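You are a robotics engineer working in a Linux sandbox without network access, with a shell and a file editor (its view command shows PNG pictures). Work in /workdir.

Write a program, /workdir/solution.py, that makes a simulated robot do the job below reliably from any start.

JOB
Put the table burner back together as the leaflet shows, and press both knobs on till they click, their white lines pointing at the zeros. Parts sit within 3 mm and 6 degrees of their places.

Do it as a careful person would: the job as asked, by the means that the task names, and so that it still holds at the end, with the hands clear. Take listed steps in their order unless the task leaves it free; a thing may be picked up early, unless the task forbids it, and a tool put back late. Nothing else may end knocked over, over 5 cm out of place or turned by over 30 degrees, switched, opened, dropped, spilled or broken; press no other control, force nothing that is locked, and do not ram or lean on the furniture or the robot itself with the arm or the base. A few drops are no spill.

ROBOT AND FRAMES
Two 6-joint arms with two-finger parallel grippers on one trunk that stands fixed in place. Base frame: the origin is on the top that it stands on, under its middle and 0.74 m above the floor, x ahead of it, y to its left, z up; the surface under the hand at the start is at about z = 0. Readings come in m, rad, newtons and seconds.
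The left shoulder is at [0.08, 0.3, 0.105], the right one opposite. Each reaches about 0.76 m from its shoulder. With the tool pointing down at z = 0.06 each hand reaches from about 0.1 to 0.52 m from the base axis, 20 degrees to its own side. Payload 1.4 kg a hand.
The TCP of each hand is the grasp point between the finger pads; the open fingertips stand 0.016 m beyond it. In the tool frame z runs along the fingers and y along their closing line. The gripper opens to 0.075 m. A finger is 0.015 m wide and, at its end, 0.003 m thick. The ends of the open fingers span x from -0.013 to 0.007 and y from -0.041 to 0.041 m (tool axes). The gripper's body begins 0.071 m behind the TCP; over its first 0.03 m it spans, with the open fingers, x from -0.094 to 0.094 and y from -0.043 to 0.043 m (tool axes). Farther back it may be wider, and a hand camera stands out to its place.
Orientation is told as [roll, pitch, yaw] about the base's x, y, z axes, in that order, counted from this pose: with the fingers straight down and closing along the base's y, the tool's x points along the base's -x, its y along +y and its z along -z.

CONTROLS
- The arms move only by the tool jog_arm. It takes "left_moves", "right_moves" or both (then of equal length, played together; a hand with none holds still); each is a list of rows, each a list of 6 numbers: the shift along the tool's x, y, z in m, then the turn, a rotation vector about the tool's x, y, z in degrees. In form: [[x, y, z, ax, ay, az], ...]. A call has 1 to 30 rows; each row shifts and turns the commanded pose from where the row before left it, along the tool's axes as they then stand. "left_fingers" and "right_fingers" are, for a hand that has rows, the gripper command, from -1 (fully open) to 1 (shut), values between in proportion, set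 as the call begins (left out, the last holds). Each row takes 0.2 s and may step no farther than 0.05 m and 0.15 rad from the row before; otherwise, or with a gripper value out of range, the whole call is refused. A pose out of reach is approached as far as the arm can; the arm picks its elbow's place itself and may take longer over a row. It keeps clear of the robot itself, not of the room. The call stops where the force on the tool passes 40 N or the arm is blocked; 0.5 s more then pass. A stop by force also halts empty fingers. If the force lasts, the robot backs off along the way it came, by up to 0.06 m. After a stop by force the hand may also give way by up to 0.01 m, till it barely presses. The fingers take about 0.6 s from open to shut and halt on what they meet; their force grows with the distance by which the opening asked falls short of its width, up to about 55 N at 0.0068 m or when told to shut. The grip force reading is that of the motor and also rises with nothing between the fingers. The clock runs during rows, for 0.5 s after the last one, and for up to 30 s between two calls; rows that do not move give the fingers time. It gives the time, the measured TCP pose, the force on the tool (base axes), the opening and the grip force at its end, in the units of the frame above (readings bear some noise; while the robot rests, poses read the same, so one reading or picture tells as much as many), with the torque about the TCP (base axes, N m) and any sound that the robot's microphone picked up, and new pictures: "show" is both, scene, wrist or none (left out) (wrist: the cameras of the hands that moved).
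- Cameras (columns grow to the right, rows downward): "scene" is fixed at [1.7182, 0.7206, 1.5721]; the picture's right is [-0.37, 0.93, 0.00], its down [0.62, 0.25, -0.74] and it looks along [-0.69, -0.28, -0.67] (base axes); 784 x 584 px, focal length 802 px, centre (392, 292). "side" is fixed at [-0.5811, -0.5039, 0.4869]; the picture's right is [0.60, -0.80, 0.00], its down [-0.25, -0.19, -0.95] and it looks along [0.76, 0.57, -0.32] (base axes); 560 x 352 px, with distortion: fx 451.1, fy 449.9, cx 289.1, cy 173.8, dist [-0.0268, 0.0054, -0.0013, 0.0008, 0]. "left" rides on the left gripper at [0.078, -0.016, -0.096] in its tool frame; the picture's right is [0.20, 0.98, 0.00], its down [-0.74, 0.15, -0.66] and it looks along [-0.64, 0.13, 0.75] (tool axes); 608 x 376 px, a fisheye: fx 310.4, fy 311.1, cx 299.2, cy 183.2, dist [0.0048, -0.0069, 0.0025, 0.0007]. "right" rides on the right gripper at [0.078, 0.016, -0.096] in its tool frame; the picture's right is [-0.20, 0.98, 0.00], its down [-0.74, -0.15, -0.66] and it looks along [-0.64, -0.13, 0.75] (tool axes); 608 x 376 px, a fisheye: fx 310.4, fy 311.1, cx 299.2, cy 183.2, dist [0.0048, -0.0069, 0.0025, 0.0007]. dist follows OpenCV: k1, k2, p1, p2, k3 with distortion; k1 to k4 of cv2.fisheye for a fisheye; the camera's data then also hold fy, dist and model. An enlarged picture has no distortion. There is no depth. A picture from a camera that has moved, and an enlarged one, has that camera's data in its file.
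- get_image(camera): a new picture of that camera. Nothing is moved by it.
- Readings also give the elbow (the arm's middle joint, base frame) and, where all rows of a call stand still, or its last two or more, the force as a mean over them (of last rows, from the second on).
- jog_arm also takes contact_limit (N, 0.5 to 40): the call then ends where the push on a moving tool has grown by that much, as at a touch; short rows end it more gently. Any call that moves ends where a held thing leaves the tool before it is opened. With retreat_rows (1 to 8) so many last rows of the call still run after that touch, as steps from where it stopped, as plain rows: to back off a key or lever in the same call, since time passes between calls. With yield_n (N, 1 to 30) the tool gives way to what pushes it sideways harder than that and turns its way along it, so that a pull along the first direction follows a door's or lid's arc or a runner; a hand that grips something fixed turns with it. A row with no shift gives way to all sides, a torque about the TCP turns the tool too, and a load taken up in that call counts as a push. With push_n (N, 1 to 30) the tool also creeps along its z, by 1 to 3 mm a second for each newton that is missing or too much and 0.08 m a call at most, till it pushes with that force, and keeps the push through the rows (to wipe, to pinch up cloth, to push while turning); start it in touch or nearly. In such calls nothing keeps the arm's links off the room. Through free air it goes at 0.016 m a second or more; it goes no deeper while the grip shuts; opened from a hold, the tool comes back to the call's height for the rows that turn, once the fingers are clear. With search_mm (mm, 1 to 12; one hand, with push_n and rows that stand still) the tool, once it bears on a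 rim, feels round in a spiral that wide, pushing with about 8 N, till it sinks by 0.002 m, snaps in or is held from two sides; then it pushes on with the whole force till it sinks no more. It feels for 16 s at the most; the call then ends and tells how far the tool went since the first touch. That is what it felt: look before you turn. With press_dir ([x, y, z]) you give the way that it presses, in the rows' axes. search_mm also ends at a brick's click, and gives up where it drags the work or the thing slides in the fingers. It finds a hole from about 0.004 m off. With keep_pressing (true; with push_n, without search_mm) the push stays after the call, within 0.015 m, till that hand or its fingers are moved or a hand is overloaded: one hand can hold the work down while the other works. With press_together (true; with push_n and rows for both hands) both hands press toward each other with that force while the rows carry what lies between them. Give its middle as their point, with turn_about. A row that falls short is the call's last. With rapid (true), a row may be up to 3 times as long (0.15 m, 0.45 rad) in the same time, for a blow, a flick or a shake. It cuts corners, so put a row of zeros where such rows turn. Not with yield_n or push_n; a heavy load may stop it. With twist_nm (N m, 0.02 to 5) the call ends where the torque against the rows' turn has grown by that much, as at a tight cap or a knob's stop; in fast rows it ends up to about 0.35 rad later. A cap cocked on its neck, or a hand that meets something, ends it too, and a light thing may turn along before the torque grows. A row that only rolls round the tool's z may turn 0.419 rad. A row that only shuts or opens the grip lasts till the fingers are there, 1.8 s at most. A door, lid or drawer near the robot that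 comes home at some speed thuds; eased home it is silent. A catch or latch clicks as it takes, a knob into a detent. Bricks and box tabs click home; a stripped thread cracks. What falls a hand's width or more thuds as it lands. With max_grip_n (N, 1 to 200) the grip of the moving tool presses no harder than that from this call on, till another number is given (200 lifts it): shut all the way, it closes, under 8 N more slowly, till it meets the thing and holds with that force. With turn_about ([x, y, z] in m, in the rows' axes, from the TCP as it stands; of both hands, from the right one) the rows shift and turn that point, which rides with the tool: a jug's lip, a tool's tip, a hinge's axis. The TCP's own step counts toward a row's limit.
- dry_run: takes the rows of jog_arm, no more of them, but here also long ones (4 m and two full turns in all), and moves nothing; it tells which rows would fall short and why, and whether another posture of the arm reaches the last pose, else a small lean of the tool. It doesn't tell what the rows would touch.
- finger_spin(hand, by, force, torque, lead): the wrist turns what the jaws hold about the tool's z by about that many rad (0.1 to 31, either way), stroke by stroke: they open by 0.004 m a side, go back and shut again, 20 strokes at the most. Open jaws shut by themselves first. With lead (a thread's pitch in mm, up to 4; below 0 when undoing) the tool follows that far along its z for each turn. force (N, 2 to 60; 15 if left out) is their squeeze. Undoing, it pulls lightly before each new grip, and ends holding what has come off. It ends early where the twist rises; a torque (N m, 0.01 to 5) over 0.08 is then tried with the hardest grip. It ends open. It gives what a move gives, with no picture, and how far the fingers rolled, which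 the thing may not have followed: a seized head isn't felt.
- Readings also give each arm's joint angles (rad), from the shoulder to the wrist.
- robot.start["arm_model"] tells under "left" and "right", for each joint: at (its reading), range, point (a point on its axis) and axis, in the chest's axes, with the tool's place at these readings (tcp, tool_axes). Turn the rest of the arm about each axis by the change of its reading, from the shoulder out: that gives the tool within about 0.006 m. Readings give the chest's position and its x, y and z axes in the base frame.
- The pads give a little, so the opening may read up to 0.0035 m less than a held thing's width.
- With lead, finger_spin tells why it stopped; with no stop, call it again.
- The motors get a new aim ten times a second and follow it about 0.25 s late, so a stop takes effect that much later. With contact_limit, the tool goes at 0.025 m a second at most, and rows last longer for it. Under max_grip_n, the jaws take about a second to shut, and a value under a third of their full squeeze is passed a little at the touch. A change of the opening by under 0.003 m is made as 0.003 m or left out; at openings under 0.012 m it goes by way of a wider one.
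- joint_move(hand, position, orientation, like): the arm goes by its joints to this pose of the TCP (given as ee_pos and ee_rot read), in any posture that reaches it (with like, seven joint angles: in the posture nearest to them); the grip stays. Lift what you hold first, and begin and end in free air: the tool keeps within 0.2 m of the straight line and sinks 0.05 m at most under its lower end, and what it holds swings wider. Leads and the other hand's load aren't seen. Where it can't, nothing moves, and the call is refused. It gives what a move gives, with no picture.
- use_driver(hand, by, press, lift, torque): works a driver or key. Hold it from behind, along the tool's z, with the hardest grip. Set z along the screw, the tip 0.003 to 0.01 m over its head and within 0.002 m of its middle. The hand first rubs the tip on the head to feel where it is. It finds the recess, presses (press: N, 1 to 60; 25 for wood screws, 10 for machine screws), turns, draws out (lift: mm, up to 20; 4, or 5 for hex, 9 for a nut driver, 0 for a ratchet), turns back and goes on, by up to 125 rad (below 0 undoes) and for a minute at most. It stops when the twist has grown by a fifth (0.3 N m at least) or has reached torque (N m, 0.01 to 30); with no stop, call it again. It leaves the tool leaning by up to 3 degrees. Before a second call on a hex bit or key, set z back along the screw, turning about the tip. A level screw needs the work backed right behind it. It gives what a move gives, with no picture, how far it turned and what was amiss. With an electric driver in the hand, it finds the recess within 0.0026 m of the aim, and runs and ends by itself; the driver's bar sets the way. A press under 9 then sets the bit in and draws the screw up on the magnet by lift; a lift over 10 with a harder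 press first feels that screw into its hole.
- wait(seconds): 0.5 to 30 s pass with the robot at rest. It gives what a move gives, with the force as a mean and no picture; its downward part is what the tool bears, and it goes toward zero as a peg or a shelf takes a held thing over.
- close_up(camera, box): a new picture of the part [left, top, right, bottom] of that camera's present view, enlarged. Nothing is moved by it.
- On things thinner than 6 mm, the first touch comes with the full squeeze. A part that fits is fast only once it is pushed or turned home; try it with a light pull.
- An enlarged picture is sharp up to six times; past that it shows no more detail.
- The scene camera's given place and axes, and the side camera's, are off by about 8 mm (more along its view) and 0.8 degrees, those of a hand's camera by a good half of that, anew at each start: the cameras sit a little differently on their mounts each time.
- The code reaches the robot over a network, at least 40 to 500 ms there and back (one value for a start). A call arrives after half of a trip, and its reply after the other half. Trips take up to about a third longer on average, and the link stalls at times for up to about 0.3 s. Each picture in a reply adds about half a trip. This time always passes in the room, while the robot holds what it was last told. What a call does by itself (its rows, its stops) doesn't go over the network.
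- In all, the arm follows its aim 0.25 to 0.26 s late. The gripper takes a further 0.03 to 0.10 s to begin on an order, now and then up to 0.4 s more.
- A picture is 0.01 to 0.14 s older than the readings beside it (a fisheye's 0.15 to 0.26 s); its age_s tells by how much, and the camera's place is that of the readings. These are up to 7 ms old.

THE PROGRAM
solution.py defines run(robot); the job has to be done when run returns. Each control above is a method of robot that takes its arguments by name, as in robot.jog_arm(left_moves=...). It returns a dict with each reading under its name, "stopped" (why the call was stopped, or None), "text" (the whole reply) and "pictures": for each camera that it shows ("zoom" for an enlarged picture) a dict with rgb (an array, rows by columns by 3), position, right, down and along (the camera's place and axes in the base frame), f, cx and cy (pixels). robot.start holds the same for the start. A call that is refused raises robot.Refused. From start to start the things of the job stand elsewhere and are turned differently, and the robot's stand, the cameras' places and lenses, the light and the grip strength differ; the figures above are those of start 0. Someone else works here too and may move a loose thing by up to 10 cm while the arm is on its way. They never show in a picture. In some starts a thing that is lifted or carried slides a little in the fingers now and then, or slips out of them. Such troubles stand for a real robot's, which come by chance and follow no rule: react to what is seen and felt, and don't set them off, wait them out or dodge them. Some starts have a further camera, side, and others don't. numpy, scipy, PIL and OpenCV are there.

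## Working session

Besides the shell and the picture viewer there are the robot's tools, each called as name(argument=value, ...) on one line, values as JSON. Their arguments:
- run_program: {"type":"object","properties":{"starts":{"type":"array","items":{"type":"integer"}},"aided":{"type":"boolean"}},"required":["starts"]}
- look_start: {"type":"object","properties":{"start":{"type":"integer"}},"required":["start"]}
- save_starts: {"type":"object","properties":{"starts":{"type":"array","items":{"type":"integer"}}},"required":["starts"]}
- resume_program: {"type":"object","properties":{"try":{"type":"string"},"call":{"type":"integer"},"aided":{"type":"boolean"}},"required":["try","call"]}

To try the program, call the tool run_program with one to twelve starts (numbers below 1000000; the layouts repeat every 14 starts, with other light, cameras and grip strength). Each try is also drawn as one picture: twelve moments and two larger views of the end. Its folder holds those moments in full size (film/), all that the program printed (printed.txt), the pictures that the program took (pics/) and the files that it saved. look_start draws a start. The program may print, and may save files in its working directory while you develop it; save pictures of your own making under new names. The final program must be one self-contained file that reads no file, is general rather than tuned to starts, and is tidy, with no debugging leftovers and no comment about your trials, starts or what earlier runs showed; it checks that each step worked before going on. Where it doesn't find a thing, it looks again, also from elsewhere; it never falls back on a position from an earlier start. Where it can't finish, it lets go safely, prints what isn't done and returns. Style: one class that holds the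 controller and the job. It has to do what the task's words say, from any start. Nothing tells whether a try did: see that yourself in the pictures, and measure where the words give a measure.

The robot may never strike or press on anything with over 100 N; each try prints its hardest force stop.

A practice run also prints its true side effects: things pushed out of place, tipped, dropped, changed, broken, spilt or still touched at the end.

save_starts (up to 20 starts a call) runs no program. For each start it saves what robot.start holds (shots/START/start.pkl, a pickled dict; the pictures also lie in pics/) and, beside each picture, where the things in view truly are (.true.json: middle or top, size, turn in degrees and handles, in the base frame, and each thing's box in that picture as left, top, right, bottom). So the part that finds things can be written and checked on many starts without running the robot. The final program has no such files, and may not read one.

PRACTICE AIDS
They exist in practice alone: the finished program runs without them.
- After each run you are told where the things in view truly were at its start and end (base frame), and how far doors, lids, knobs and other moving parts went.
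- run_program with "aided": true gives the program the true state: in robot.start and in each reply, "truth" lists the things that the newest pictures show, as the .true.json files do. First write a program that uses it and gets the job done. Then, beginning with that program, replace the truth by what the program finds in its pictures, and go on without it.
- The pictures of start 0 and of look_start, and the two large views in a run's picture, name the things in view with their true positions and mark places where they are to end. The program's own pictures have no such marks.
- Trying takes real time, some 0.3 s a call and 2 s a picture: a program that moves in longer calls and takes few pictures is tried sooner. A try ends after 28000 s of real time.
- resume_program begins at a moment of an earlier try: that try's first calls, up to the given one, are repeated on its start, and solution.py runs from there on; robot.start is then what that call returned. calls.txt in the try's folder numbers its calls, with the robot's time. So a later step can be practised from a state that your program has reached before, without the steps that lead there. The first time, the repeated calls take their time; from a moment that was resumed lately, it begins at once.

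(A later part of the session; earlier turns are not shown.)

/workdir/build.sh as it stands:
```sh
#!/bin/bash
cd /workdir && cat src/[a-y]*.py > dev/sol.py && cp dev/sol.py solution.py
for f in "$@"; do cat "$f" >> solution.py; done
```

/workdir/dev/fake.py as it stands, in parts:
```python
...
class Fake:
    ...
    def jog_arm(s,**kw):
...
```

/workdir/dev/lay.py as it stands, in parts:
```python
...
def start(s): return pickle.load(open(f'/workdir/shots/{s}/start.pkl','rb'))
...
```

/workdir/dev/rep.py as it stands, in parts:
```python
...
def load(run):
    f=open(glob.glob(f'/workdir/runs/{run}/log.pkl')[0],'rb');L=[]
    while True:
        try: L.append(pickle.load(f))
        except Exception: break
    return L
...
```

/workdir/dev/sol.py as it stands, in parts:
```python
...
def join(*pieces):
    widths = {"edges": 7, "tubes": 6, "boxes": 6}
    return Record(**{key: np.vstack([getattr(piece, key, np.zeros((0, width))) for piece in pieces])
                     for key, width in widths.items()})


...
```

```bash
cd /workdir && cat > solution.py <<'EOF'
import numpy as np
def run(robot):
    print("START", robot.start["text"])
    for c in ("left","right","scene","side"):
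        try: robot.get_image(camera=c)
        except Exception as e: print(c,e)
    r=robot.wait(seconds=0.5); print("WAIT", r["text"])
    r=robot.jog_arm(left_moves=[[0,0,-0.005,0,0,0]]*2); print("UP", r["text"])
EOF
sed -n '365,400p' runs/019_start114/calls.txt | tr '\n' ';'
```

```text
365 599.7 s jog_arm;366 602.0 s jog_arm;367 603.4 s jog_arm;368 604.9 s jog_arm;369 605.1 s close_up;370 608.4 s jog_arm;371 613.1 s jog_arm;372 614.2 s jog_arm;373 618.0 s jog_arm;374 619.3 s jog_arm;375 619.6 s get_image;376 623.9 s jog_arm;377 624.2 s close_up;378 625.6 s jog_arm;379 627.1 s jog_arm;380 628.4 s jog_arm;381 630.6 s jog_arm;382 634.2 s jog_arm;383 635.5 s jog_arm;384 635.7 s close_up;385 637.6 s jog_arm;386 639.6 s jog_arm;387 641.0 s jog_arm;388 642.3 s jog_arm;389 643.8 s jog_arm;390 645.6 s jog_arm;391 651.7 s jog_arm;392 652.8 s jog_arm;393 660.3 s jog_arm;394 661.6 s jog_arm;395 663.5 s jog_arm;396 664.8 s jog_arm;397 666.3 s jog_arm;398 667.5 s jog_arm;399 668.7 s jog_arm;400 672.0 s jog_arm;
```

resume_program(try="019_start114", call=397, aided=true)

```text
start 114: the program ran to its end; ended at 670 s after 6 calls; force stops 1, the hardest at 46 N; side effects: none; picture: runs/021_start114/film.png
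truly, at the start (base frame, m): table burner middle [0.303, 0.062, 0.033], turned 159.0 degrees; drip ring middle [0.27, 0.451, 0.011], turned -88.0 degrees; large burner body middle [0.467, 0.333, 0.022], turned -88.0 degrees; large flame crown middle [0.39, -0.225, 0.012], turned -91.0 degrees; large burner cap middle [0.299, 0.326, 0.011], turned -88.0 degrees; pan support middle [0.427, 0.453, 0.031], turned -88.0 degrees; drip ring middle [0.281, -0.351, 0.011], turned -91.0 degrees; small burner body middle [0.475, -0.227, 0.022], turned -91.0 degrees; small flame crown middle [0.382, 0.329, 0.012], turned -88.0 degrees; small burner cap middle [0.307, -0.224, 0.011], turned -91.0 degrees; pan support middle [0.438, -0.348, 0.031], turned -91.0 degrees; gas knob middle [0.231, 0.346, 0.016], turned -53.0 degrees; gas knob middle [0.253, -0.252, 0.016], turned 90.0 degrees; right burner tray middle [0.364, -0.3, 0.007], turned -91.0 degrees; left burner tray middle [0.354, 0.403, 0.007], turned -88.0 degrees; burner leaflet middle [0.649, 0.092, 0.133], turned -90.0 degrees
truly, at the end (base frame, m): table burner middle [0.303, 0.062, 0.033], turned 159.0 degrees; drip ring middle [0.22, 0.064, 0.057], turned 144.0 degrees; large burner body middle [0.366, 0.009, 0.052], turned -139.0 degrees; large flame crown middle [0.367, 0.008, 0.073], turned -22.0 degrees; large burner cap middle [0.366, 0.008, 0.082], turned -64.0 degrees; pan support middle [0.222, 0.064, 0.071], turned 159.0 degrees; drip ring middle [0.365, 0.008, 0.057], turned 36.0 degrees; small burner body middle [0.22, 0.064, 0.052], turned 128.0 degrees; small flame crown middle [0.221, 0.064, 0.073], turned -154.0 degrees; small burner cap middle [0.221, 0.064, 0.082], turned 8.0 degrees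; pan support middle [0.367, 0.008, 0.071], turned -21.0 degrees; gas knob middle [0.259, 0.165, 0.065], turned 158.0 degrees; gas knob middle [0.178, -0.058, 0.012], turned 62.0 degrees; red staff t-shirt middle [0.188, -0.587, 0.044], its own corners (two of the hem, then the upper outer ends) [[0.179, -0.493, 0.005], [0.207, -0.597, 0.002], [0.058, -0.506, 0.012], [0.247, -0.517, 0.001]], the middle of its top edge [0.155, -0.698, 0.005], 12% lying open; right burner tray middle [0.364, -0.3, 0.007], turned -91.0 degrees; burner leaflet middle [0.649, 0.092, 0.133], turned -90.0 degrees
8, 1.557, 1.983, 0.518]
left_elbow: [0.1281, 0.181, 0.3418]
left hand out of reach, approached as far as the arm can: row 1 (row 1: joint 4 at its end (1 is at the shoulder); short by 0.001 m and 0.052 rad)
right_ee_pos: [0.2408, -0.4493, 0.1557]
right_ee_rot: [0.01, -0.035, -0.704]
right_contact_force: [0.5, 0.1, 0.3]
right_moment: [0.01, 0.01, -0.04]
right_opening: 0.0212
right_finger_force: 0.1
right_joint angles: [-0.698, -0.003, 0.0, 1.702, 1.407, 1.56, 0.005]
right_elbow: [0.0751, -0.3121, 0.369]
left joints allow a turn about the tool's z of: [0.0, 0.0]
chest position: [-0.0002, 0.0002, 0.1051]
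chest axes: [[1.0, 0.0, 0.0], [0.0, 1.0, 0.0], [0.0, 0.0, 1.0]]
stops so far: 1, the hardest at 46 N
WAIT time: 668.8
left_ee_pos: [0.2581, 0.0455, 0.1368]
left_ee_rot: [0.426, -0.081, -0.581]
left_contact_force: [0.4, -0.3, 0.4]
left_mean force: [0.29, -0.24, 0.41]
left_moment: [0.01, 0.02, -0.03]
left_opening: 0.0274
left_finger_force: 0.0
left_joint angles: [1.054, 0.461, 0.0, 1.258, 1.557, 1.983, 0.518]
left_elbow: [0.1281, 0.181, 0.3418]
right_ee_pos: [0.2408, -0.4493, 0.1557]
right_ee_rot: [0.012, -0.035, -0.704]
right_contact_force: [0.3, -0.9, 0.1]
right_mean force: [0.41, -0.1, 0.36]
right_moment: [0.01, 0.02, -0.02]
right_opening: 0.0212
right_finger_force: 0.1
right_joint angles: [-0.698, -0.003, 0.0, 1.702, 1.407, 1.56, 0.005]
right_elbow: [0.0751, -0.3121, 0.369]
chest position: [-0.0002, 0.0002, 0.1051]
chest axes: [[1.0, 0.0, 0.0], [0.0, 1.0, 0.0], [0.0, 0.0, 1.0]]
stops so far: 1, the hardest at 46 N
UP time: 669.7
left_ee_pos: [0.2581, 0.0455, 0.1368]
left_ee_rot: [0.426, -0.081, -0.581]
left_contact_force: [0.1, -0.3, 0.3]
left_moment: [0.04, -0.03, -0.03]
left_opening: 0.0274
left_finger_force: 0.1
left_joint angles: [1.054, 0.461, 0.0, 1.258, 1.557, 1.983, 0.518]
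left_elbow: [0.1281, 0.181, 0.3418]
left hand out of reach, approached as far as the arm can: row 1 (row 1: joint 4 at its end (1 is at the shoulder); short by 0.005 m and 0.0 rad)
right_ee_pos: [0.2408, -0.4493, 0.1557]
right_ee_rot: [0.012, -0.035, -0.704]
right_contact_force: [-0.2, -0.1, 0.5]
right_moment: [-0.03, -0.04, -0.04]
right_opening: 0.0212
right_finger_force: 0.0
right_joint angles: [-0.698, -0.003, 0.0, 1.702, 1.407, 1.56, 0.005]
right_elbow: [0.0751, -0.3121, 0.369]
left joints allow a turn about the tool's z of: [0.0, 0.0]
chest position: [-0.0002, 0.0002, 0.1051]
chest axes: [[1.0, 0.0, 0.0], [0.0, 1.0, 0.0], [0.0, 0.0, 1.0]]
stops so far: 1, the hardest at 46 N
```

View /workdir/runs/019_start114/film/10_669s.png

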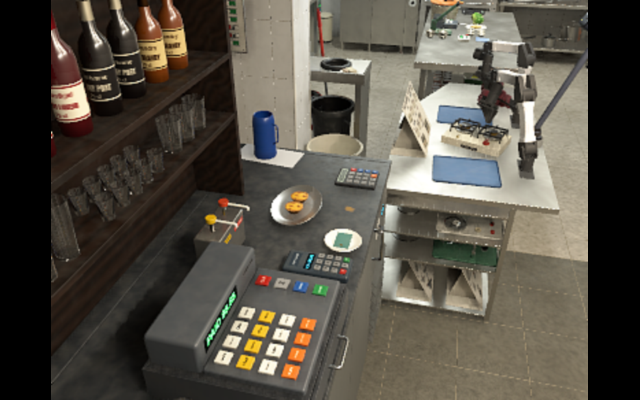

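```bash
cd /workdir && head -20 runs/021_start114/printed.txt; python - <<'EOF'
import pickle
s=pickle.load(open('shots/0/start.pkl','rb'))
print(s['arm_model']['left']['range'])
EOF
cat > solution.py <<'EOF'
import numpy as np
def run(robot):
    print("START", "\n".join(l for l in robot.start["text"].split("\n") if not l.startswith(("chest","right_elbow","left_elbow","right_mom","right_fin","left_fin"))))
EOF
ls runs/021_start114/pics; cat dev/odd.py; cd dev; python odd.py 020_start114
```

```text
START time: 666.3
left_ee_pos: [0.2582, 0.0455, 0.1369]
left_ee_rot: [0.426, -0.081, -0.581]
left_contact_force: [0.3, -0.1, 0.7]
left_moment: [0.06, 0.01, -0.02]
left_opening: 0.0274
left_finger_force: 0.0
left_joint angles: [1.054, 0.461, 0.0, 1.258, 1.557, 1.983, 0.518]
left_elbow: [0.1281, 0.181, 0.3418]
left hand out of reach, approached as far as the arm can: row 1 (row 1: joint 4 at its end (1 is at the shoulder); short by 0.001 m and 0.052 rad)
right_ee_pos: [0.2408, -0.4493, 0.1557]
right_ee_rot: [0.01, -0.035, -0.704]
right_contact_force: [0.5, 0.1, 0.3]
right_moment: [0.01, 0.01, -0.04]
right_opening: 0.0212
right_finger_force: 0.1
right_joint angles: [-0.698, -0.003, 0.0, 1.702, 1.407, 1.56, 0.005]
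right_elbow: [0.0751, -0.3121, 0.369]
left joints allow a turn about the tool's z of: [0.0, 0.0]
chest position: [-0.0002, 0.0002, 0.1051]
[[-2.58309, 3.01942], [-1.53589, 2.05949], [0.0, 0.0], [0.03491, 3.05433], [-1.53589, 1.53589], [0.03491, 3.10669], [-2.05949, 2.05949]]
447_left.json
447_left.png
448_right.json
448_right.png
449_scene.json
449_scene.png
450_side.json
450_side.png
from rep import *
import sys
for run in sys.argv[1:]:
  L=load(run)
  for i,(n,kw,r) in enumerate(L):
    if n=='jog_arm' and ('leant' in r['text'] or 'out of reach' in r['text'] or (r['stopped'] and 'contact_limit' not in kw and 'left the tool' not in r['text'])):
        print(run,i,(r['stopped'] or '')[:130],[k+str(v)[:60] for k,v in r.items() if 'leant' in k or 'reach' in k or 'hardest' in k])
```

resume_program(try="019_start114", call=395)

```text
start 114: the program ran to its end; ended at 664 s after 0 calls; force stops 1, the hardest at 46 N; side effects: none; picture: runs/022_start114/film.png
truly, at the start (base frame, m): table burner middle [0.303, 0.062, 0.033], turned 159.0 degrees; drip ring middle [0.27, 0.451, 0.011], turned -88.0 degrees; large burner body middle [0.467, 0.333, 0.022], turned -88.0 degrees; large flame crown middle [0.39, -0.225, 0.012], turned -91.0 degrees; large burner cap middle [0.299, 0.326, 0.011], turned -88.0 degrees; pan support middle [0.427, 0.453, 0.031], turned -88.0 degrees; drip ring middle [0.281, -0.351, 0.011], turned -91.0 degrees; small burner body middle [0.475, -0.227, 0.022], turned -91.0 degrees; small flame crown middle [0.382, 0.329, 0.012], turned -88.0 degrees; small burner cap middle [0.307, -0.224, 0.011], turned -91.0 degrees; pan support middle [0.438, -0.348, 0.031], turned -91.0 degrees; gas knob middle [0.231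, 0.346, 0.016], turned -53.0 degrees; gas knob middle [0.253, -0.252, 0.016], turned 90.0 degrees; right burner tray middle [0.364, -0.3, 0.007], turned -91.0 degrees; left burner tray middle [0.354, 0.403, 0.007], turned -88.0 degrees; burner leaflet middle [0.649, 0.092, 0.133], turned -90.0 degrees
truly, at the end (base frame, m): table burner middle [0.303, 0.062, 0.033], turned 159.0 degrees; drip ring middle [0.22, 0.064, 0.057], turned 144.0 degrees; large burner body middle [0.366, 0.009, 0.052], turned -139.0 degrees; large burner cap middle [0.366, 0.008, 0.082], turned -64.0 degrees; pan support middle [0.222, 0.064, 0.071], turned 159.0 degrees; drip ring middle [0.365, 0.008, 0.057], turned 36.0 degrees; small flame crown middle [0.221, 0.064, 0.073], turned -154.0 degrees; small burner cap middle [0.221, 0.064, 0.082], turned 8.0 degrees; pan support middle [0.367, 0.008, 0.071], turned -21.0 degrees; gas knob middle [0.259, 0.165, 0.065], turned 158.0 degrees; red staff t-shirt middle [0.188, -0.587, 0.044], its own corners (two of the hem, then the upper outer ends) [[0.179, -0.493, 0.005], [0.207, -0.597, 0.002], [0.058, -0.506, 0.012], [0.247, -0.517, 0.001]], the middle of its top edge [0.155, -0.698, 0.005], 12% lying open; right burner tray middle [0.364, -0.3, 0.007], turned -91.0 degrees; burner leaflet middle [0.649, 0.092, 0.133], turned -90.0 degrees; left sauce pump tray middle [0.297, -0.091, -0.239], turned -90.0 degrees; left burner tray middle [0.354, 0.403, 0.007], turned -88.0 degrees; right wash arm tray middle [0.297, 0.191, -0.241], turned -90.0 degrees
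START time: 663.5
left_ee_pos: [0.2582, 0.0455, 0.1369]
left_ee_rot: [0.426, -0.081, -0.581]
left_contact_force: [0.3, -0.1, 0.7]
left_moment: [0.06, 0.01, -0.02]
left_opening: 0.0274
left_joint angles: [1.054, 0.461, 0.0, 1.258, 1.557, 1.983, 0.518]
left hand out of reach, approached as far as the arm can: row 1 (row 1: joint 4 at its end (1 is at the shoulder); short by 0.022 m and 0.122 rad)
right_ee_pos: [0.2409, -0.4493, 0.1557]
right_ee_rot: [0.01, -0.035, -0.704]
right_contact_force: [0.6, 0.1, 0.4]
right_opening: 0.0212
right_joint angles: [-0.698, -0.003, 0.0, 1.702, 1.407, 1.56, 0.005]
left joints allow a turn about the tool's z of: [0.0, 0.0]
stops so far: 1, the hardest at 46 N
```

resume_program(try="019_start114", call=393)

```text
start 114: the program ran to its end; ended at 660 s after 0 calls; force stops 0; side effects: burner grid large is still touched; picture: runs/023_start114/film.png
truly, at the start (base frame, m): table burner middle [0.303, 0.062, 0.033], turned 159.0 degrees; drip ring middle [0.27, 0.451, 0.011], turned -88.0 degrees; large burner body middle [0.467, 0.333, 0.022], turned -88.0 degrees; large flame crown middle [0.39, -0.225, 0.012], turned -91.0 degrees; large burner cap middle [0.299, 0.326, 0.011], turned -88.0 degrees; pan support middle [0.427, 0.453, 0.031], turned -88.0 degrees; drip ring middle [0.281, -0.351, 0.011], turned -91.0 degrees; small burner body middle [0.475, -0.227, 0.022], turned -91.0 degrees; small flame crown middle [0.382, 0.329, 0.012], turned -88.0 degrees; small burner cap middle [0.307, -0.224, 0.011], turned -91.0 degrees; pan support middle [0.438, -0.348, 0.031], turned -91.0 degrees; gas knob middle [0.231, 0.346, 0.016], turned -53.0 degrees; gas knob middle [0.253, -0.252, 0.016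], turned 90.0 degrees; right burner tray middle [0.364, -0.3, 0.007], turned -91.0 degrees; left burner tray middle [0.354, 0.403, 0.007], turned -88.0 degrees; burner leaflet middle [0.649, 0.092, 0.133], turned -90.0 degrees
truly, at the end (base frame, m): table burner middle [0.303, 0.062, 0.033], turned 159.0 degrees; drip ring middle [0.22, 0.064, 0.057], turned 144.0 degrees; large burner body middle [0.366, 0.009, 0.052], turned -139.0 degrees; large burner cap middle [0.366, 0.008, 0.082], turned -64.0 degrees; pan support middle [0.217, 0.058, 0.082], turned 159.0 degrees; drip ring middle [0.365, 0.008, 0.057], turned 36.0 degrees; small burner body middle [0.22, 0.064, 0.052], turned 128.0 degrees; small flame crown middle [0.221, 0.064, 0.073], turned -154.0 degrees; pan support middle [0.367, 0.008, 0.071], turned -21.0 degrees; gas knob middle [0.259, 0.165, 0.065], turned 158.0 degrees; red staff t-shirt middle [0.188, -0.587, 0.044], its own corners (two of the hem, then the upper outer ends) [[0.179, -0.493, 0.005], [0.207, -0.597, 0.002], [0.058, -0.506, 0.012], [0.247, -0.517, 0.001]], the middle of its top edge [0.155, -0.698, 0.005], 12% lying open; right burner tray middle [0.364, -0.3, 0.007], turned -91.0 degrees; burner leaflet middle [0.649, 0.092, 0.133], turned -90.0 degrees; left burner tray middle [0.354, 0.403, 0.007], turned -88.0 degrees; right wash arm tray middle [0.297, 0.191, -0.241], turned -90.0 degrees; left sauce pump tray middle [0.297, -0.091, -0.239], turned -90.0 degrees
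START time: 660.3
left_ee_pos: [0.2636, 0.0535, 0.1295]
left_ee_rot: [0.365, -0.035, -0.478]
left_contact_force: [19.2, 16.5, 18.4]
left_moment: [0.06, -0.26, 0.36]
left_opening: 0.0248
left_joint angles: [0.984, 0.473, 0.0, 1.26, 1.562, 1.906, 0.538]
right_ee_pos: [0.2411, -0.449, 0.1557]
right_ee_rot: [0.01, -0.035, -0.702]
right_contact_force: [0.6, -0.1, 0.4]
right_opening: 0.0212
right_joint angles: [-0.696, -0.003, 0.0, 1.702, 1.408, 1.56, 0.005]
left joints allow a turn about the tool's z of: [2.793, -1.396]
```

View /workdir/runs/021_start114/pics/450_side.png

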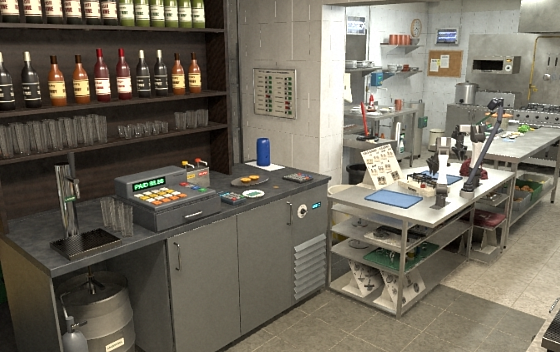

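```bash
cd /workdir && ./build.sh && cd dev && cat rep.py && cat trs.sh && cat t6.py | head -70; ls
```

```text
from sol import *
import pickle,glob,time
from mont import mont
np.set_printoptions(linewidth=200,suppress=True,precision=2)
U=spread_of(1,1)
def load(run):
    f=open(glob.glob(f'/workdir/runs/{run}/log.pkl')[0],'rb');L=[]
    while True:
        try: L.append(pickle.load(f))
        except Exception: break
    return L
def dec(r):
    r=dict(r)
    if r.get('pictures'): r['pictures']={k:{**p,'rgb':cv2.imdecode(p['rgb'],1)} for k,p in r['pictures'].items()}
    return r
class End(BaseException): pass
class Replay:
    """Answers pictures in order; every jog between pictures is answered loosely."""
    Refused=KeyError
    def __init__(s,L): s.L=L;s.n=0;s.start=dec(L[0][2])
    def __getattr__(s,name):
        def call(**kw):
            s.n+=1
            if s.n>=len(s.L) or s.L[s.n][0]!=name: raise End(s.n,name)
            return dec(s.L[s.n][2])
        return call
def view_at(job,L,i):
    name,kw,r=L[i];j=i
    while L[j][0] not in('jog_arm','start'): j-=1
    job.reading=L[j][2];arm=[a for a in job.arms if a.hand==kw['camera']][0]
    view=make_view(list(dec(r)['pictures'].values())[0])
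    view.arm, view.opening, view.joints = arm, job.opening(arm), joints_of(arm, job.read_tool(arm))
    view.mount = pose(arm.mount[:3,3],(inverse(job.read_tool(arm)) @ view.read)[:3,:3])
    return job.locate(view)
def draw(view,items,im=None,scale=1):
    im=cv2.resize(view.rgb,None,fx=scale,fy=scale,interpolation=cv2.INTER_CUBIC) if im is None else im
    for model,frame,col,*label in items:
        p,_=visible_edges(view,model,frame)
        for u,v in (project(view,p)+.5)*scale-.5: cv2.circle(im,(int(round(u)),int(round(v))),0 if scale==1 else 1,col,-1)
        if label:
            u,v=project(view,frame[:3,3])*scale;cv2.putText(im,label[0],(int(u)-25,int(v)),0,.4,(255,255,0),1,cv2.LINE_AA)
    return im
#!/bin/bash
# usage: trs.sh 013 23 25 ...   (traces + final job pickles, two at a time)
export OMP_NUM_THREADS=1 OPENBLAS_NUM_THREADS=1
r=$1; shift; cd /workdir/dev; echo "$@" | tr ' ' '\n' | xargs -P2 -I{} sh -c "python -u tr.py ${r}_start{} 0 9999 -j > tr/${r}_{}.txt 2>&1"
"""Offline planner test with perfect sight. usage: t6.py N[:mod] ..."""
from fake import *
import sol
import time,sys
NAMES={k.name:k for k in KINDS};NAMES['gas knob']=KNOB
def short(k): return ''.join(w[:2] for w in k.name.split() if w not in('burner','flame'))
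def make(n):
    r=Fake(n);job=BurnerJob(r);T=lay.layout(n)
    b=[t for t in T if t['name']=='table burner'][0];job.state[:3]=*b['centre'][:2],b['yaw']*DEG
    job.trays=[level_pose((*t['centre'][:2],0),(t['yaw']+(0 if t['size'][0]<t['size'][1] else 90))*DEG) for t in T if 'tray' in t['name']]
    v=Record(tone=np.zeros((8,8,3),np.float32),camera=pose((0,0,1),TOOL_DOWN),fisheye=None,centre=np.array([4,4.]),focal=np.array([1,1.]),ground=np.ones(GROUND.shape[:2],bool))
    job.surveys=[v]
    for t in T:
        if t['name'] in NAMES: job.note(Record(kind=NAMES[t['name']],pose=level_pose((*t['centre'][:2],t['foot_top_z'][0]),t['yaw']*DEG),merit=1,sure=True))
    return r,job
def play(r,job,disturb=None):
    out=[]
    try:
      while job.due() and len(out)<30:
            if disturb: disturb(job,out)
            m=job.plan(job.due()[0]);a=m.arm;kind=m.part.kind
            out.append(f"{short(kind)}{a.hand[0].upper()}{round(tilt_of(m.pick@pose(axes=TOOL_DOWN))/DEG)}:{m.cost:.1f}"+('w' if kind in(KNOB,SUPPORT) and m.grip.width>.02 else ''))
            job.approach(a,drawn_back(m.pick,job.hover(kind,m.grip)+.015),m.grip.opening);job.follow(a,[m.pick]);a.load,a.grip,a.hold=m.part,m.grip,m.grip.hold;job.loose=without(job.loose,m.part);job.set_fingers(a,m.grip.width)
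            job.approach(a,shifted(m.place,UP*(kind.depth+.02)));job.follow(a,[m.place]);p=job.let_go(a)
            if m.seat is None: out[-1]+='>(%d,%d,%d)'%tuple(p.pose[:3,3]/MM)
            else: p.seat=m.seat;job.fitted.append(p);job.loose=without(job.loose,p)
    except Exception as e:
        import traceback;out.append('FAIL '+repr(e)+('' if isinstance(e,RuntimeError) else traceback.format_exc()[-700:]))
    return out
if __name__=='__main__':
  for n in map(int,sys.argv[1:]):
    t0=time.time();r,job=make(n);out=play(r,job)
    print(n,' '.join(out),f'rows {r.rows} {time.time()-t0:.0f}s',flush=True)
a.txt
a1.py
a2.py
a3.py
a4.py
a5.py
a6.py
a7.py
all.pkl
b.txt
base.py
burner_fits.pkl
c1.txt
c16.py
c17.log
c17.py
c2.txt
cache
cal.py
cov.pkl
d1.py
d2.py
d3.py
d4.py
d5.py
d6.py
d7.py
db.py
dr.py
e1.py
ed.py
fake.py
fits6.pkl
g1.py
job_008_start1.pkl
job_008_start4.pkl
job_008_start9.pkl
kin.py
lay.py
m1.py
m2.py
m3.py
m4.py
m5.py
m6.py
m7.py
m8.py
meas.py
mk1.log
mk2.log
mkcache.py
mm.py
mont.py
mv.py
o.png
o1.txt
o2.txt
o3.txt
o7.png
odd.py
pics.py
rep.py
s1.py
sol.py
src_010
src_011
src_013
src_014
src_015
src_017
src_018
src_019
t1.py
t10.py
t11.py
t12.py
t13.py
t13.txt
t14.py
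t15.py
t2.py
t3.py
t4.py
t5.py
t6.log
t6.py
t7.py
t8.py
t9.py
t9.txt
tl.py
tr
tr.py
trs.sh
tru.py
u1.py
u2.py
u3.py
u4.py
u5.py
u6.py
u7.py
u8.py
u9.py
w_drop.py
w_dry.py
w_flip.py
w_log.py
w_run.py
w_survey.py
z1.py
z2.py
```

```bash
cd /workdir && sed -n 1,30p src/i_plan.py && cat src/c_shapes.py
```

```text
    # ------------------------------------------------------------ planning

    @staticmethod
    def hover(kind, grip):
        """How far over its grip a hand is clear of the part."""
        return kind.height - grip.tip + 12 * MM

    def strain(self, arm, tool, hover):
        """The cost of reaching a pose from above; it is higher near poses at which something went wrong."""
        spare = self.spare(arm, drawn_back(tool, hover))
        if spare > 0:
            spare = min(spare, self.spare(arm, tool))
        if spare <= 0:
            return np.inf
        likeness = sum(np.exp(-(((tool - other) / [0.7, 0.7, 0.7, 25 * MM]) ** 2).sum()) for other in self.mishaps)
        return 0.1 / spare + 2 * likeness * (1 + likeness)

    def squeeze(self, arm, tool, grip, part, in_seat=False):
        """The cost of having the open hand close to other things; seats leave room for the fingertips."""
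        points = hand_points(arm, grip.opening)
        ends, points = points[:, 2], carry(tool, points)
        gap = min((self.gap(points, part) + 10 * MM * in_seat * (ends > 5 * MM)).min(),
                  (points[:, 2] - TRAY_FLOOR + 12 * MM * (ends > -10 * MM)).min())
        if gap < 2 * MM:
            return np.inf
        rims = [max(2 * MM, clearance(TRAY, tray, points).min()) for tray in self.trays]
        return sum((5 * MM / each) ** 2 for each in [gap] + rims)

    def holds(self, part, frame, in_seat=False, among=None):


# ---------------------------------------------------------------- shapes
# Given in mm about the middle of each thing's underside. An edge is a row of point, tangent and,
# for the outline of an upright cylinder, its signed radius. Solids hide edges and block paths.

def circle(radius, z, x=0, y=0):
    angle = np.linspace(0, 2 * np.pi, int(14 + 1.5 * radius), endpoint=False)
    cos, sin, zero = np.cos(angle), np.sin(angle), 0 * angle
    return Record(edges=np.c_[x + radius * cos, y + radius * sin, z + zero, -sin, cos, zero, zero])


def line(start, end, step=3.0, limb=0):
    span = np.subtract(end, start)
    length = np.linalg.norm(span)
    count = max(2, int(length / step))
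    points = start + span * (np.arange(count)[:, None] + 0.5) / count
    return Record(edges=np.c_[points, np.tile(np.r_[span / length, limb], (count, 1))])


def join(*pieces):
    widths = {"edges": 7, "tubes": 6, "boxes": 6}
    return Record(**{key: np.vstack([getattr(piece, key, np.zeros((0, width))) for piece in pieces])
                     for key, width in widths.items()})


def cylinder(radius, low, high, x=0, y=0, bore=-9):
    limbs = [line((x, y, low), (x, y, high), limb=sign * radius) for sign in (-1, 1)]
    return join(circle(radius, low, x, y), circle(radius, high, x, y), *limbs,
                Record(tubes=[[x, y, bore, radius, low, high]]))


def box(low, high, step=4.0):
    corners = np.array([low, high], float)
    sides = []
    for pick in np.ndindex(2, 2, 2):
        for axis in np.flatnonzero(np.array(pick) == 0):
            start = corners[pick, (0, 1, 2)]
            sides.append(line(start, np.where(np.arange(3) == axis, high, start), step))
    return join(*sides, Record(boxes=[np.r_[corners.min(0), corners.max(0)]]))


def shape(*pieces):
    whole = join(*pieces)
    return Record(points=whole.edges[:, :3] * MM, tangents=whole.edges[:, 3:6],
                  limbs=whole.edges[:, 6] * MM, tubes=whole.tubes * MM, boxes=whole.boxes * MM,
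                  extent=np.abs(whole.edges[:, :3]).max(0) * MM)


SIGNS = (-1, 1)
SOCKETS = {"large": (-78, 28), "small": (78, 28)}
SPINDLES = {"large": (-78, -80), "small": (78, -80)}
LEG_HOLES = [(x + 60 * a, y + 60 * b) for x, y in SOCKETS.values() for a in SIGNS for b in SIGNS]
BURNER_TOP = 50 * MM
TRAY_FLOOR = 4 * MM
TRAY_HALF = np.array([132.5, 162.5]) * MM


def burner_shape():
    pieces = [Record(boxes=[[-160, -105, 0, 160, 105, 50]])]
    pieces += [line((-160, 104.8 * s, 50), (160, 104.8 * s, 50), 5) for s in SIGNS]
    pieces += [line((159.8 * s, -105, 50), (159.8 * s, 105, 50), 5) for s in SIGNS]
    pieces += [circle(4.8, 50, *hole) for hole in LEG_HOLES]
    for size, bore in (("large", 16), ("small", 12.5)):
        socket, spindle = SOCKETS[size], SPINDLES[size]
        pieces += [cylinder(30, 50, 54.7, *socket, bore=bore), circle(bore, 54.7, *socket),
                   cylinder(9, 50, 53, *spindle), cylinder(3, 53, 64, *spindle)]
    return shape(*pieces)


def tray_shape():
    x, y = TRAY_HALF / MM
    return shape(*[box((-x, (y - 6) * s, 0), (x, y * s, 14)) for s in SIGNS],
                 *[box(((x - 6) * s, -y, 0), (x * s, y, 14)) for s in SIGNS])


def ring_shape():
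    walls = [[0, 0, 50.3, 53.3, 9, 12.2], [0, 0, 49.3, 51.8, 2.2, 9], [0, 0, 31.1, 50.3, 0, 2.2]]
    return shape(circle(53.3, 12.2), circle(50.3, 12.2), circle(48.3, 2.2), circle(31.1, 2.2), Record(tubes=walls))


def body_shape(radius, stem):
    return shape(cylinder(radius, 22, 36, bore=radius - 5), cylinder(stem, 2, 22), circle(stem - 2.1, 0),
                 circle(radius - 4, 36), circle(radius - 5, 35), Record(tubes=[[0, 0, -9, radius, 22, 30]]))


def crown_shape(radius):
    return shape(cylinder(radius, 5, 16, bore=radius - 9), circle(radius - 8, 16), circle(radius - 9, 15),
                 circle(radius - 7.6, 0.5), circle(radius - 9, -0.6), Record(tubes=[[0, 0, -9, radius - 7.6, 0.5, 10]]))


def cap_shape(radius):
    return shape(cylinder(radius, 6.2, 12.2), circle(radius - 9.6, 1), Record(tubes=[[0, 0, -9, radius - 9.6, 1, 7]]))


def support_shape():
    pieces = [cylinder(3.8, 3.5, 35.7, 60 * a, 60 * b) for a in SIGNS for b in SIGNS]
    pieces += [Record(tubes=[[60 * a, 60 * b, -9, 2.5, 0, 4]]) for a in SIGNS for b in SIGNS]
    for s in SIGNS:
        pieces += [box((-63.8, 60 * s - 3.8, 35.7), (63.8, 60 * s + 3.8, 44.1), 5),
                   box((60 * s - 3.8, -63.8, 35.7), (60 * s + 3.8, 63.8, 44.1), 5),
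                   box((35.3 * s, -3.7, 45.5), (63.8 * s, 3.7, 54.2)),
                   box((-3.7, 35.3 * s, 45.5), (3.7, 63.8 * s, 54.2))]
    return shape(*pieces)


def knob_shape():
    stripe = [line((1.5 * s, 2.9, 24.6), (1.5 * s, 17.4, 24.6), 1.2) for s in SIGNS]
    stripe += [line((-1.5, y, 24.6), (1.5, y, 24.6), 1.2) for y in (2.9, 17.4)]
    return shape(cylinder(17.9, 0.1, 8.1), box((-5.9, -16.7, 8.1), (5.9, 16.7, 23.2), 2), *stripe)


# A finger's cross-sections in the tool frame, mm: z, near x, far x, inner y, outer y.
FINGER = np.array([[16, 3.2, -4.7, 0.2, 2.5], [14.5, 5.2, -7.1, 0.2, 2.8], [4, 5.1, -17.9, 0.3, 4.9],
                   [-6, 5.1, -25, 0.4, 6.2], [-22, 5, -39.5, 1.4, 11.8],
                   [-40, 4.9, -55.6, 2.5, 19.6], [-54, 4.8, -87.6, 3.4, 25.4]]) * MM


def finger_corners(opening):
    """Corners of both fingers in the tool frame: finger, section, corner, coordinate."""
    z, near, far, inner, outer = FINGER.T
    outline = ((near, inner), (near, outer), ((near + far) / 2, outer),
               (far, np.minimum(outer, inner + 3 * MM)), (far, inner))
    return np.array([np.stack([np.c_[x, sign * (opening / 2 + y), z] for x, y in outline], axis=1)
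                     for sign in SIGNS])


def make_grip(tool, width, tip, cost, firm):
    return Record(pose=tool, hold=inverse(tool), width=width * MM, opening=min(width + 15, 75) * MM, tip=tip * MM,
                  cost=cost, firm=firm)


def grips(width, tip, contact, yaw=0, cant=0, cost=0, leans=(0, 6, 12, 17, 22, 26, 34, -11, -22, -30), firm=True):
    """Ways to grip a part, with the tool leaning more or less about its closing line (mm and degrees).

    The pads meet the part around the contact point and the fingertips reach down to the height tip.
    Only firm grips are used to fit a part.
    """
    result = []
    for lean in leans:
        axes = turn([cant * DEG, 0, 0]) @ turn([0, -lean * DEG, 0]) @ TOOL_DOWN
        height = tip * MM - (finger_corners(0).reshape(-1, 3) @ axes[2]).min()
        middle = np.subtract(contact, (3, 0, 0)) * MM
        tool = level_pose((0, 0, 0), yaw * DEG) @ pose(middle + axes[:, 2] * (height - middle[2]) / axes[2, 2], axes)
        result.append(make_grip(tool, width, tip, cost + (lean / 14) ** 2, firm))
    return result


def rim_grips(width, height, leans, yaws=(0,), cost=0):
    """Ways to take a part that lies on its side or upside down, across its rim at this height (mm and degrees)."""
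    return [make_grip(level_pose(UP * height * MM, yaw * DEG) @ pose(axes=turn([0, -lean * DEG, 0]) @ TOOL_DOWN)
                      @ pose((1 * MM, 0, -13 * MM)), width, height - width / 2, cost, False)
            for yaw in yaws for lean in leans]


def part_kind(name, model, tint, face, top, seat, depth, places, turns, *grip_sets, rim=None):
    """One kind of part (lengths in mm).

    face: points on it that have its tint; top: height of its clearest outline; seat: height of its
    underside once it is in place; depth: how far it sinks in; turns: its order of symmetry; rim: for
    a part small enough to overturn, the height of the middle of its widest rim.
    """
    feet = [(x + r * np.cos(a), y + r * np.sin(a), low) for x, y, _, r, low, _ in model.tubes
            for a in np.arange(12) * np.pi / 6]
    radius = np.linalg.norm(model.points[:, :2], axis=1).max()
    low_grips = rim_grips(2 * radius / MM, rim, range(105, 256, 15), range(0, 360 // turns, 15)) if rim else []
    return Record(name=name, shape=model, tint=tint, face=shape(face).points, top=top * MM, depth=depth * MM,
                  grips=sum(grip_sets, []), hull=np.vstack([model.points[::3], feet]),
                  rim=rim and rim * MM, low_grips=low_grips,
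                  radius=radius, height=model.extent[2], seats=[pose(np.r_[place, seat] * MM) for place in places],
                  round=turns == ROUND, period=2 * np.pi / turns,
                  turns=[level_pose((0, 0, 0), 2 * np.pi * k / turns) for k in range(turns)])


ROUND = 24
BURNER = burner_shape()
TRAY = tray_shape()
RING = part_kind("drip ring", ring_shape(), "grey", circle(36, 2.2), 12.2, 50, 6.5, SOCKETS.values(), ROUND,
                 *[grips(2.5, 3.5, (0, 51 * s, 9), cant=-8.5 * s) for s in SIGNS])
BODIES = [part_kind(f"{size} burner body", body_shape(radius, stem), "grey", circle(radius - 2, 36), 36, 34, 22,
                    [SOCKETS[size]], ROUND, grips(2 * radius, 22, (0, 0, 30)),
                    rim_grips(2 * radius, 29, (-48, -40, 42, 48), cost=8), rim=29)
          for size, radius, stem in (("large", 27, 15.7), ("small", 21, 12.2))]
CROWNS = [part_kind(f"{size} flame crown", crown_shape(radius), "yellow", circle(radius - 4, 16), 16, 65, 5,
                    [SOCKETS[size]], ROUND, grips(2 * radius, 4, (0, 0, 11)), rim=10.5)
          for size, radius in (("large", 29), ("small", 23))]
CAPS = [part_kind(f"{size} burner cap", cap_shape(radius), "grey", circle(radius - 8, 13), 12.2, 75, 6,
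                  [SOCKETS[size]], ROUND, grips(2 * radius, 4.5, (0, 0, 9)), rim=9.2)
        for size, radius in (("large", 29), ("small", 23))]
SUPPORT = part_kind("pan support", support_shape(), "grey",
                    join(*[line((-60, 60 * s, 44), (60, 60 * s, 44), 10) for s in SIGNS]), 44.1, 44, 6,
                    SOCKETS.values(), 4, *[grips(8, 27, (21, 60 * s, 40)) for s in SIGNS],
                    *[grips(29, 43, (0, 49.5 * s, 49), cost=1.5) for s in SIGNS])
KNOB = part_kind("knob", knob_shape(), "red", circle(11, 8), 8.1, 53, 12, SPINDLES.values(), 1,
                 *[grips(12, 10, (0, 0, 18), yaw) for yaw in (90, 270)],
                 *[grips(34, 10, (0, 0, 18), yaw, cost=0.8) for yaw in (0, 180)],
                 *[grips(36, 2, (0, 0, 6), yaw, cost=5, leans=(0, -14, -22, -30), firm=False)
                   for yaw in range(0, 360, 18)], rim=4.1)
# In the leaflet's order.
KINDS = [RING, *BODIES, *CROWNS, *CAPS, SUPPORT, KNOB]


def turned_like(kind, frame, other):
    """Of the poses that a part's symmetry makes the same as this one, the one turned most like the other."""
    yaw = yaw_of(inverse(frame) @ other)
    return frame @ level_pose((0, 0, 0), yaw if kind.round else yaw - wrap(yaw, kind.period))


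def blocked(solid, points, eye, skin=0.3 * MM):
    """Which lines of sight from the points to the eye, all in its frame, pass through a shape."""
    way = eye - points
    way = np.where(np.abs(way) < 1e-9, 1e-9, way)
    hit = np.zeros(len(points), bool)
    for corners in solid.boxes:
        ends = np.array([corners[:3] + skin - points, corners[3:] - skin - points]) / way
        hit |= np.maximum(ends.min(0).max(1), 0) < np.minimum(ends.max(0).min(1), 1)
    for x, y, bore, radius, low, high in solid.tubes:
        ends = np.clip((np.array([[low + skin], [high - skin]]) - points[:, 2]) / way[:, 2], 0, 1)
        start, flat = points[:, :2] - (x, y), way[:, :2]
        nearest = np.clip(-(start * flat).sum(1) / (flat ** 2).sum(1), ends.min(0), ends.max(0))
        reach = np.linalg.norm(start + np.vstack([ends, nearest])[..., None] * flat, axis=-1)
        hit |= (ends[0] != ends[1]) & (reach[2] < radius - skin) & (reach.max(0) > bore + skin)
    return hit


def clearance(solid, frame, points):
    """Distance of points from a shape at a pose and from all that lies under it; far points get 0.1 m."""
    local, gaps = carry(inverse(frame), points), np.full(len(points), 0.1)
    near = np.all(np.abs(local) < solid.extent + 40 * MM, axis=1)
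    if near.any():
        local = local[near]
        beyond = np.maximum((solid.boxes[:, None, :3] - local) * [1, 1, 0], local - solid.boxes[:, None, 3:])
        x, y, bore, radius, _, high = solid.tubes.T[..., None]
        reach = np.hypot(local[:, 0] - x, local[:, 1] - y)
        across = np.maximum(np.maximum(reach - radius, bore - reach), 0)
        gaps[near] = np.vstack([np.linalg.norm(np.maximum(beyond, 0), axis=-1),
                                np.hypot(across, np.maximum(local[:, 2] - high, 0))]).min(0)
    return gaps


def finger_outlines(view, tool, opening):
    """Convex patches, in pixels, that the fingers cover; tool is given in the camera's frame."""
    pixels = project(view, carry(tool, finger_corners(opening))).astype(np.float32)
    return [cv2.convexHull(finger[k:k + 2].reshape(-1, 2))[:, 0]
            for finger in pixels for k in range(len(FINGER) - 1)]


def hand_mask(view, tool, opening, margin=7):
    mask = np.zeros(view.rgb.shape[:2], np.uint8)
    palm = np.array([(x, y, z) for x in (-90, -40, 12) for y in range(-66, 67, 22) for z in (-53, -130)])
    patches = [cv2.convexHull(project(view, carry(tool, palm * MM)).astype(np.float32))[:, 0]]
    for patch in patches + finger_outlines(view, tool, opening):
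        cv2.fillConvexPoly(mask, np.round(np.clip(patch, -9000, 9000)).astype(np.int32), 255)
    return cv2.dilate(mask, np.ones((2 * margin + 1, 2 * margin + 1), np.uint8))
```

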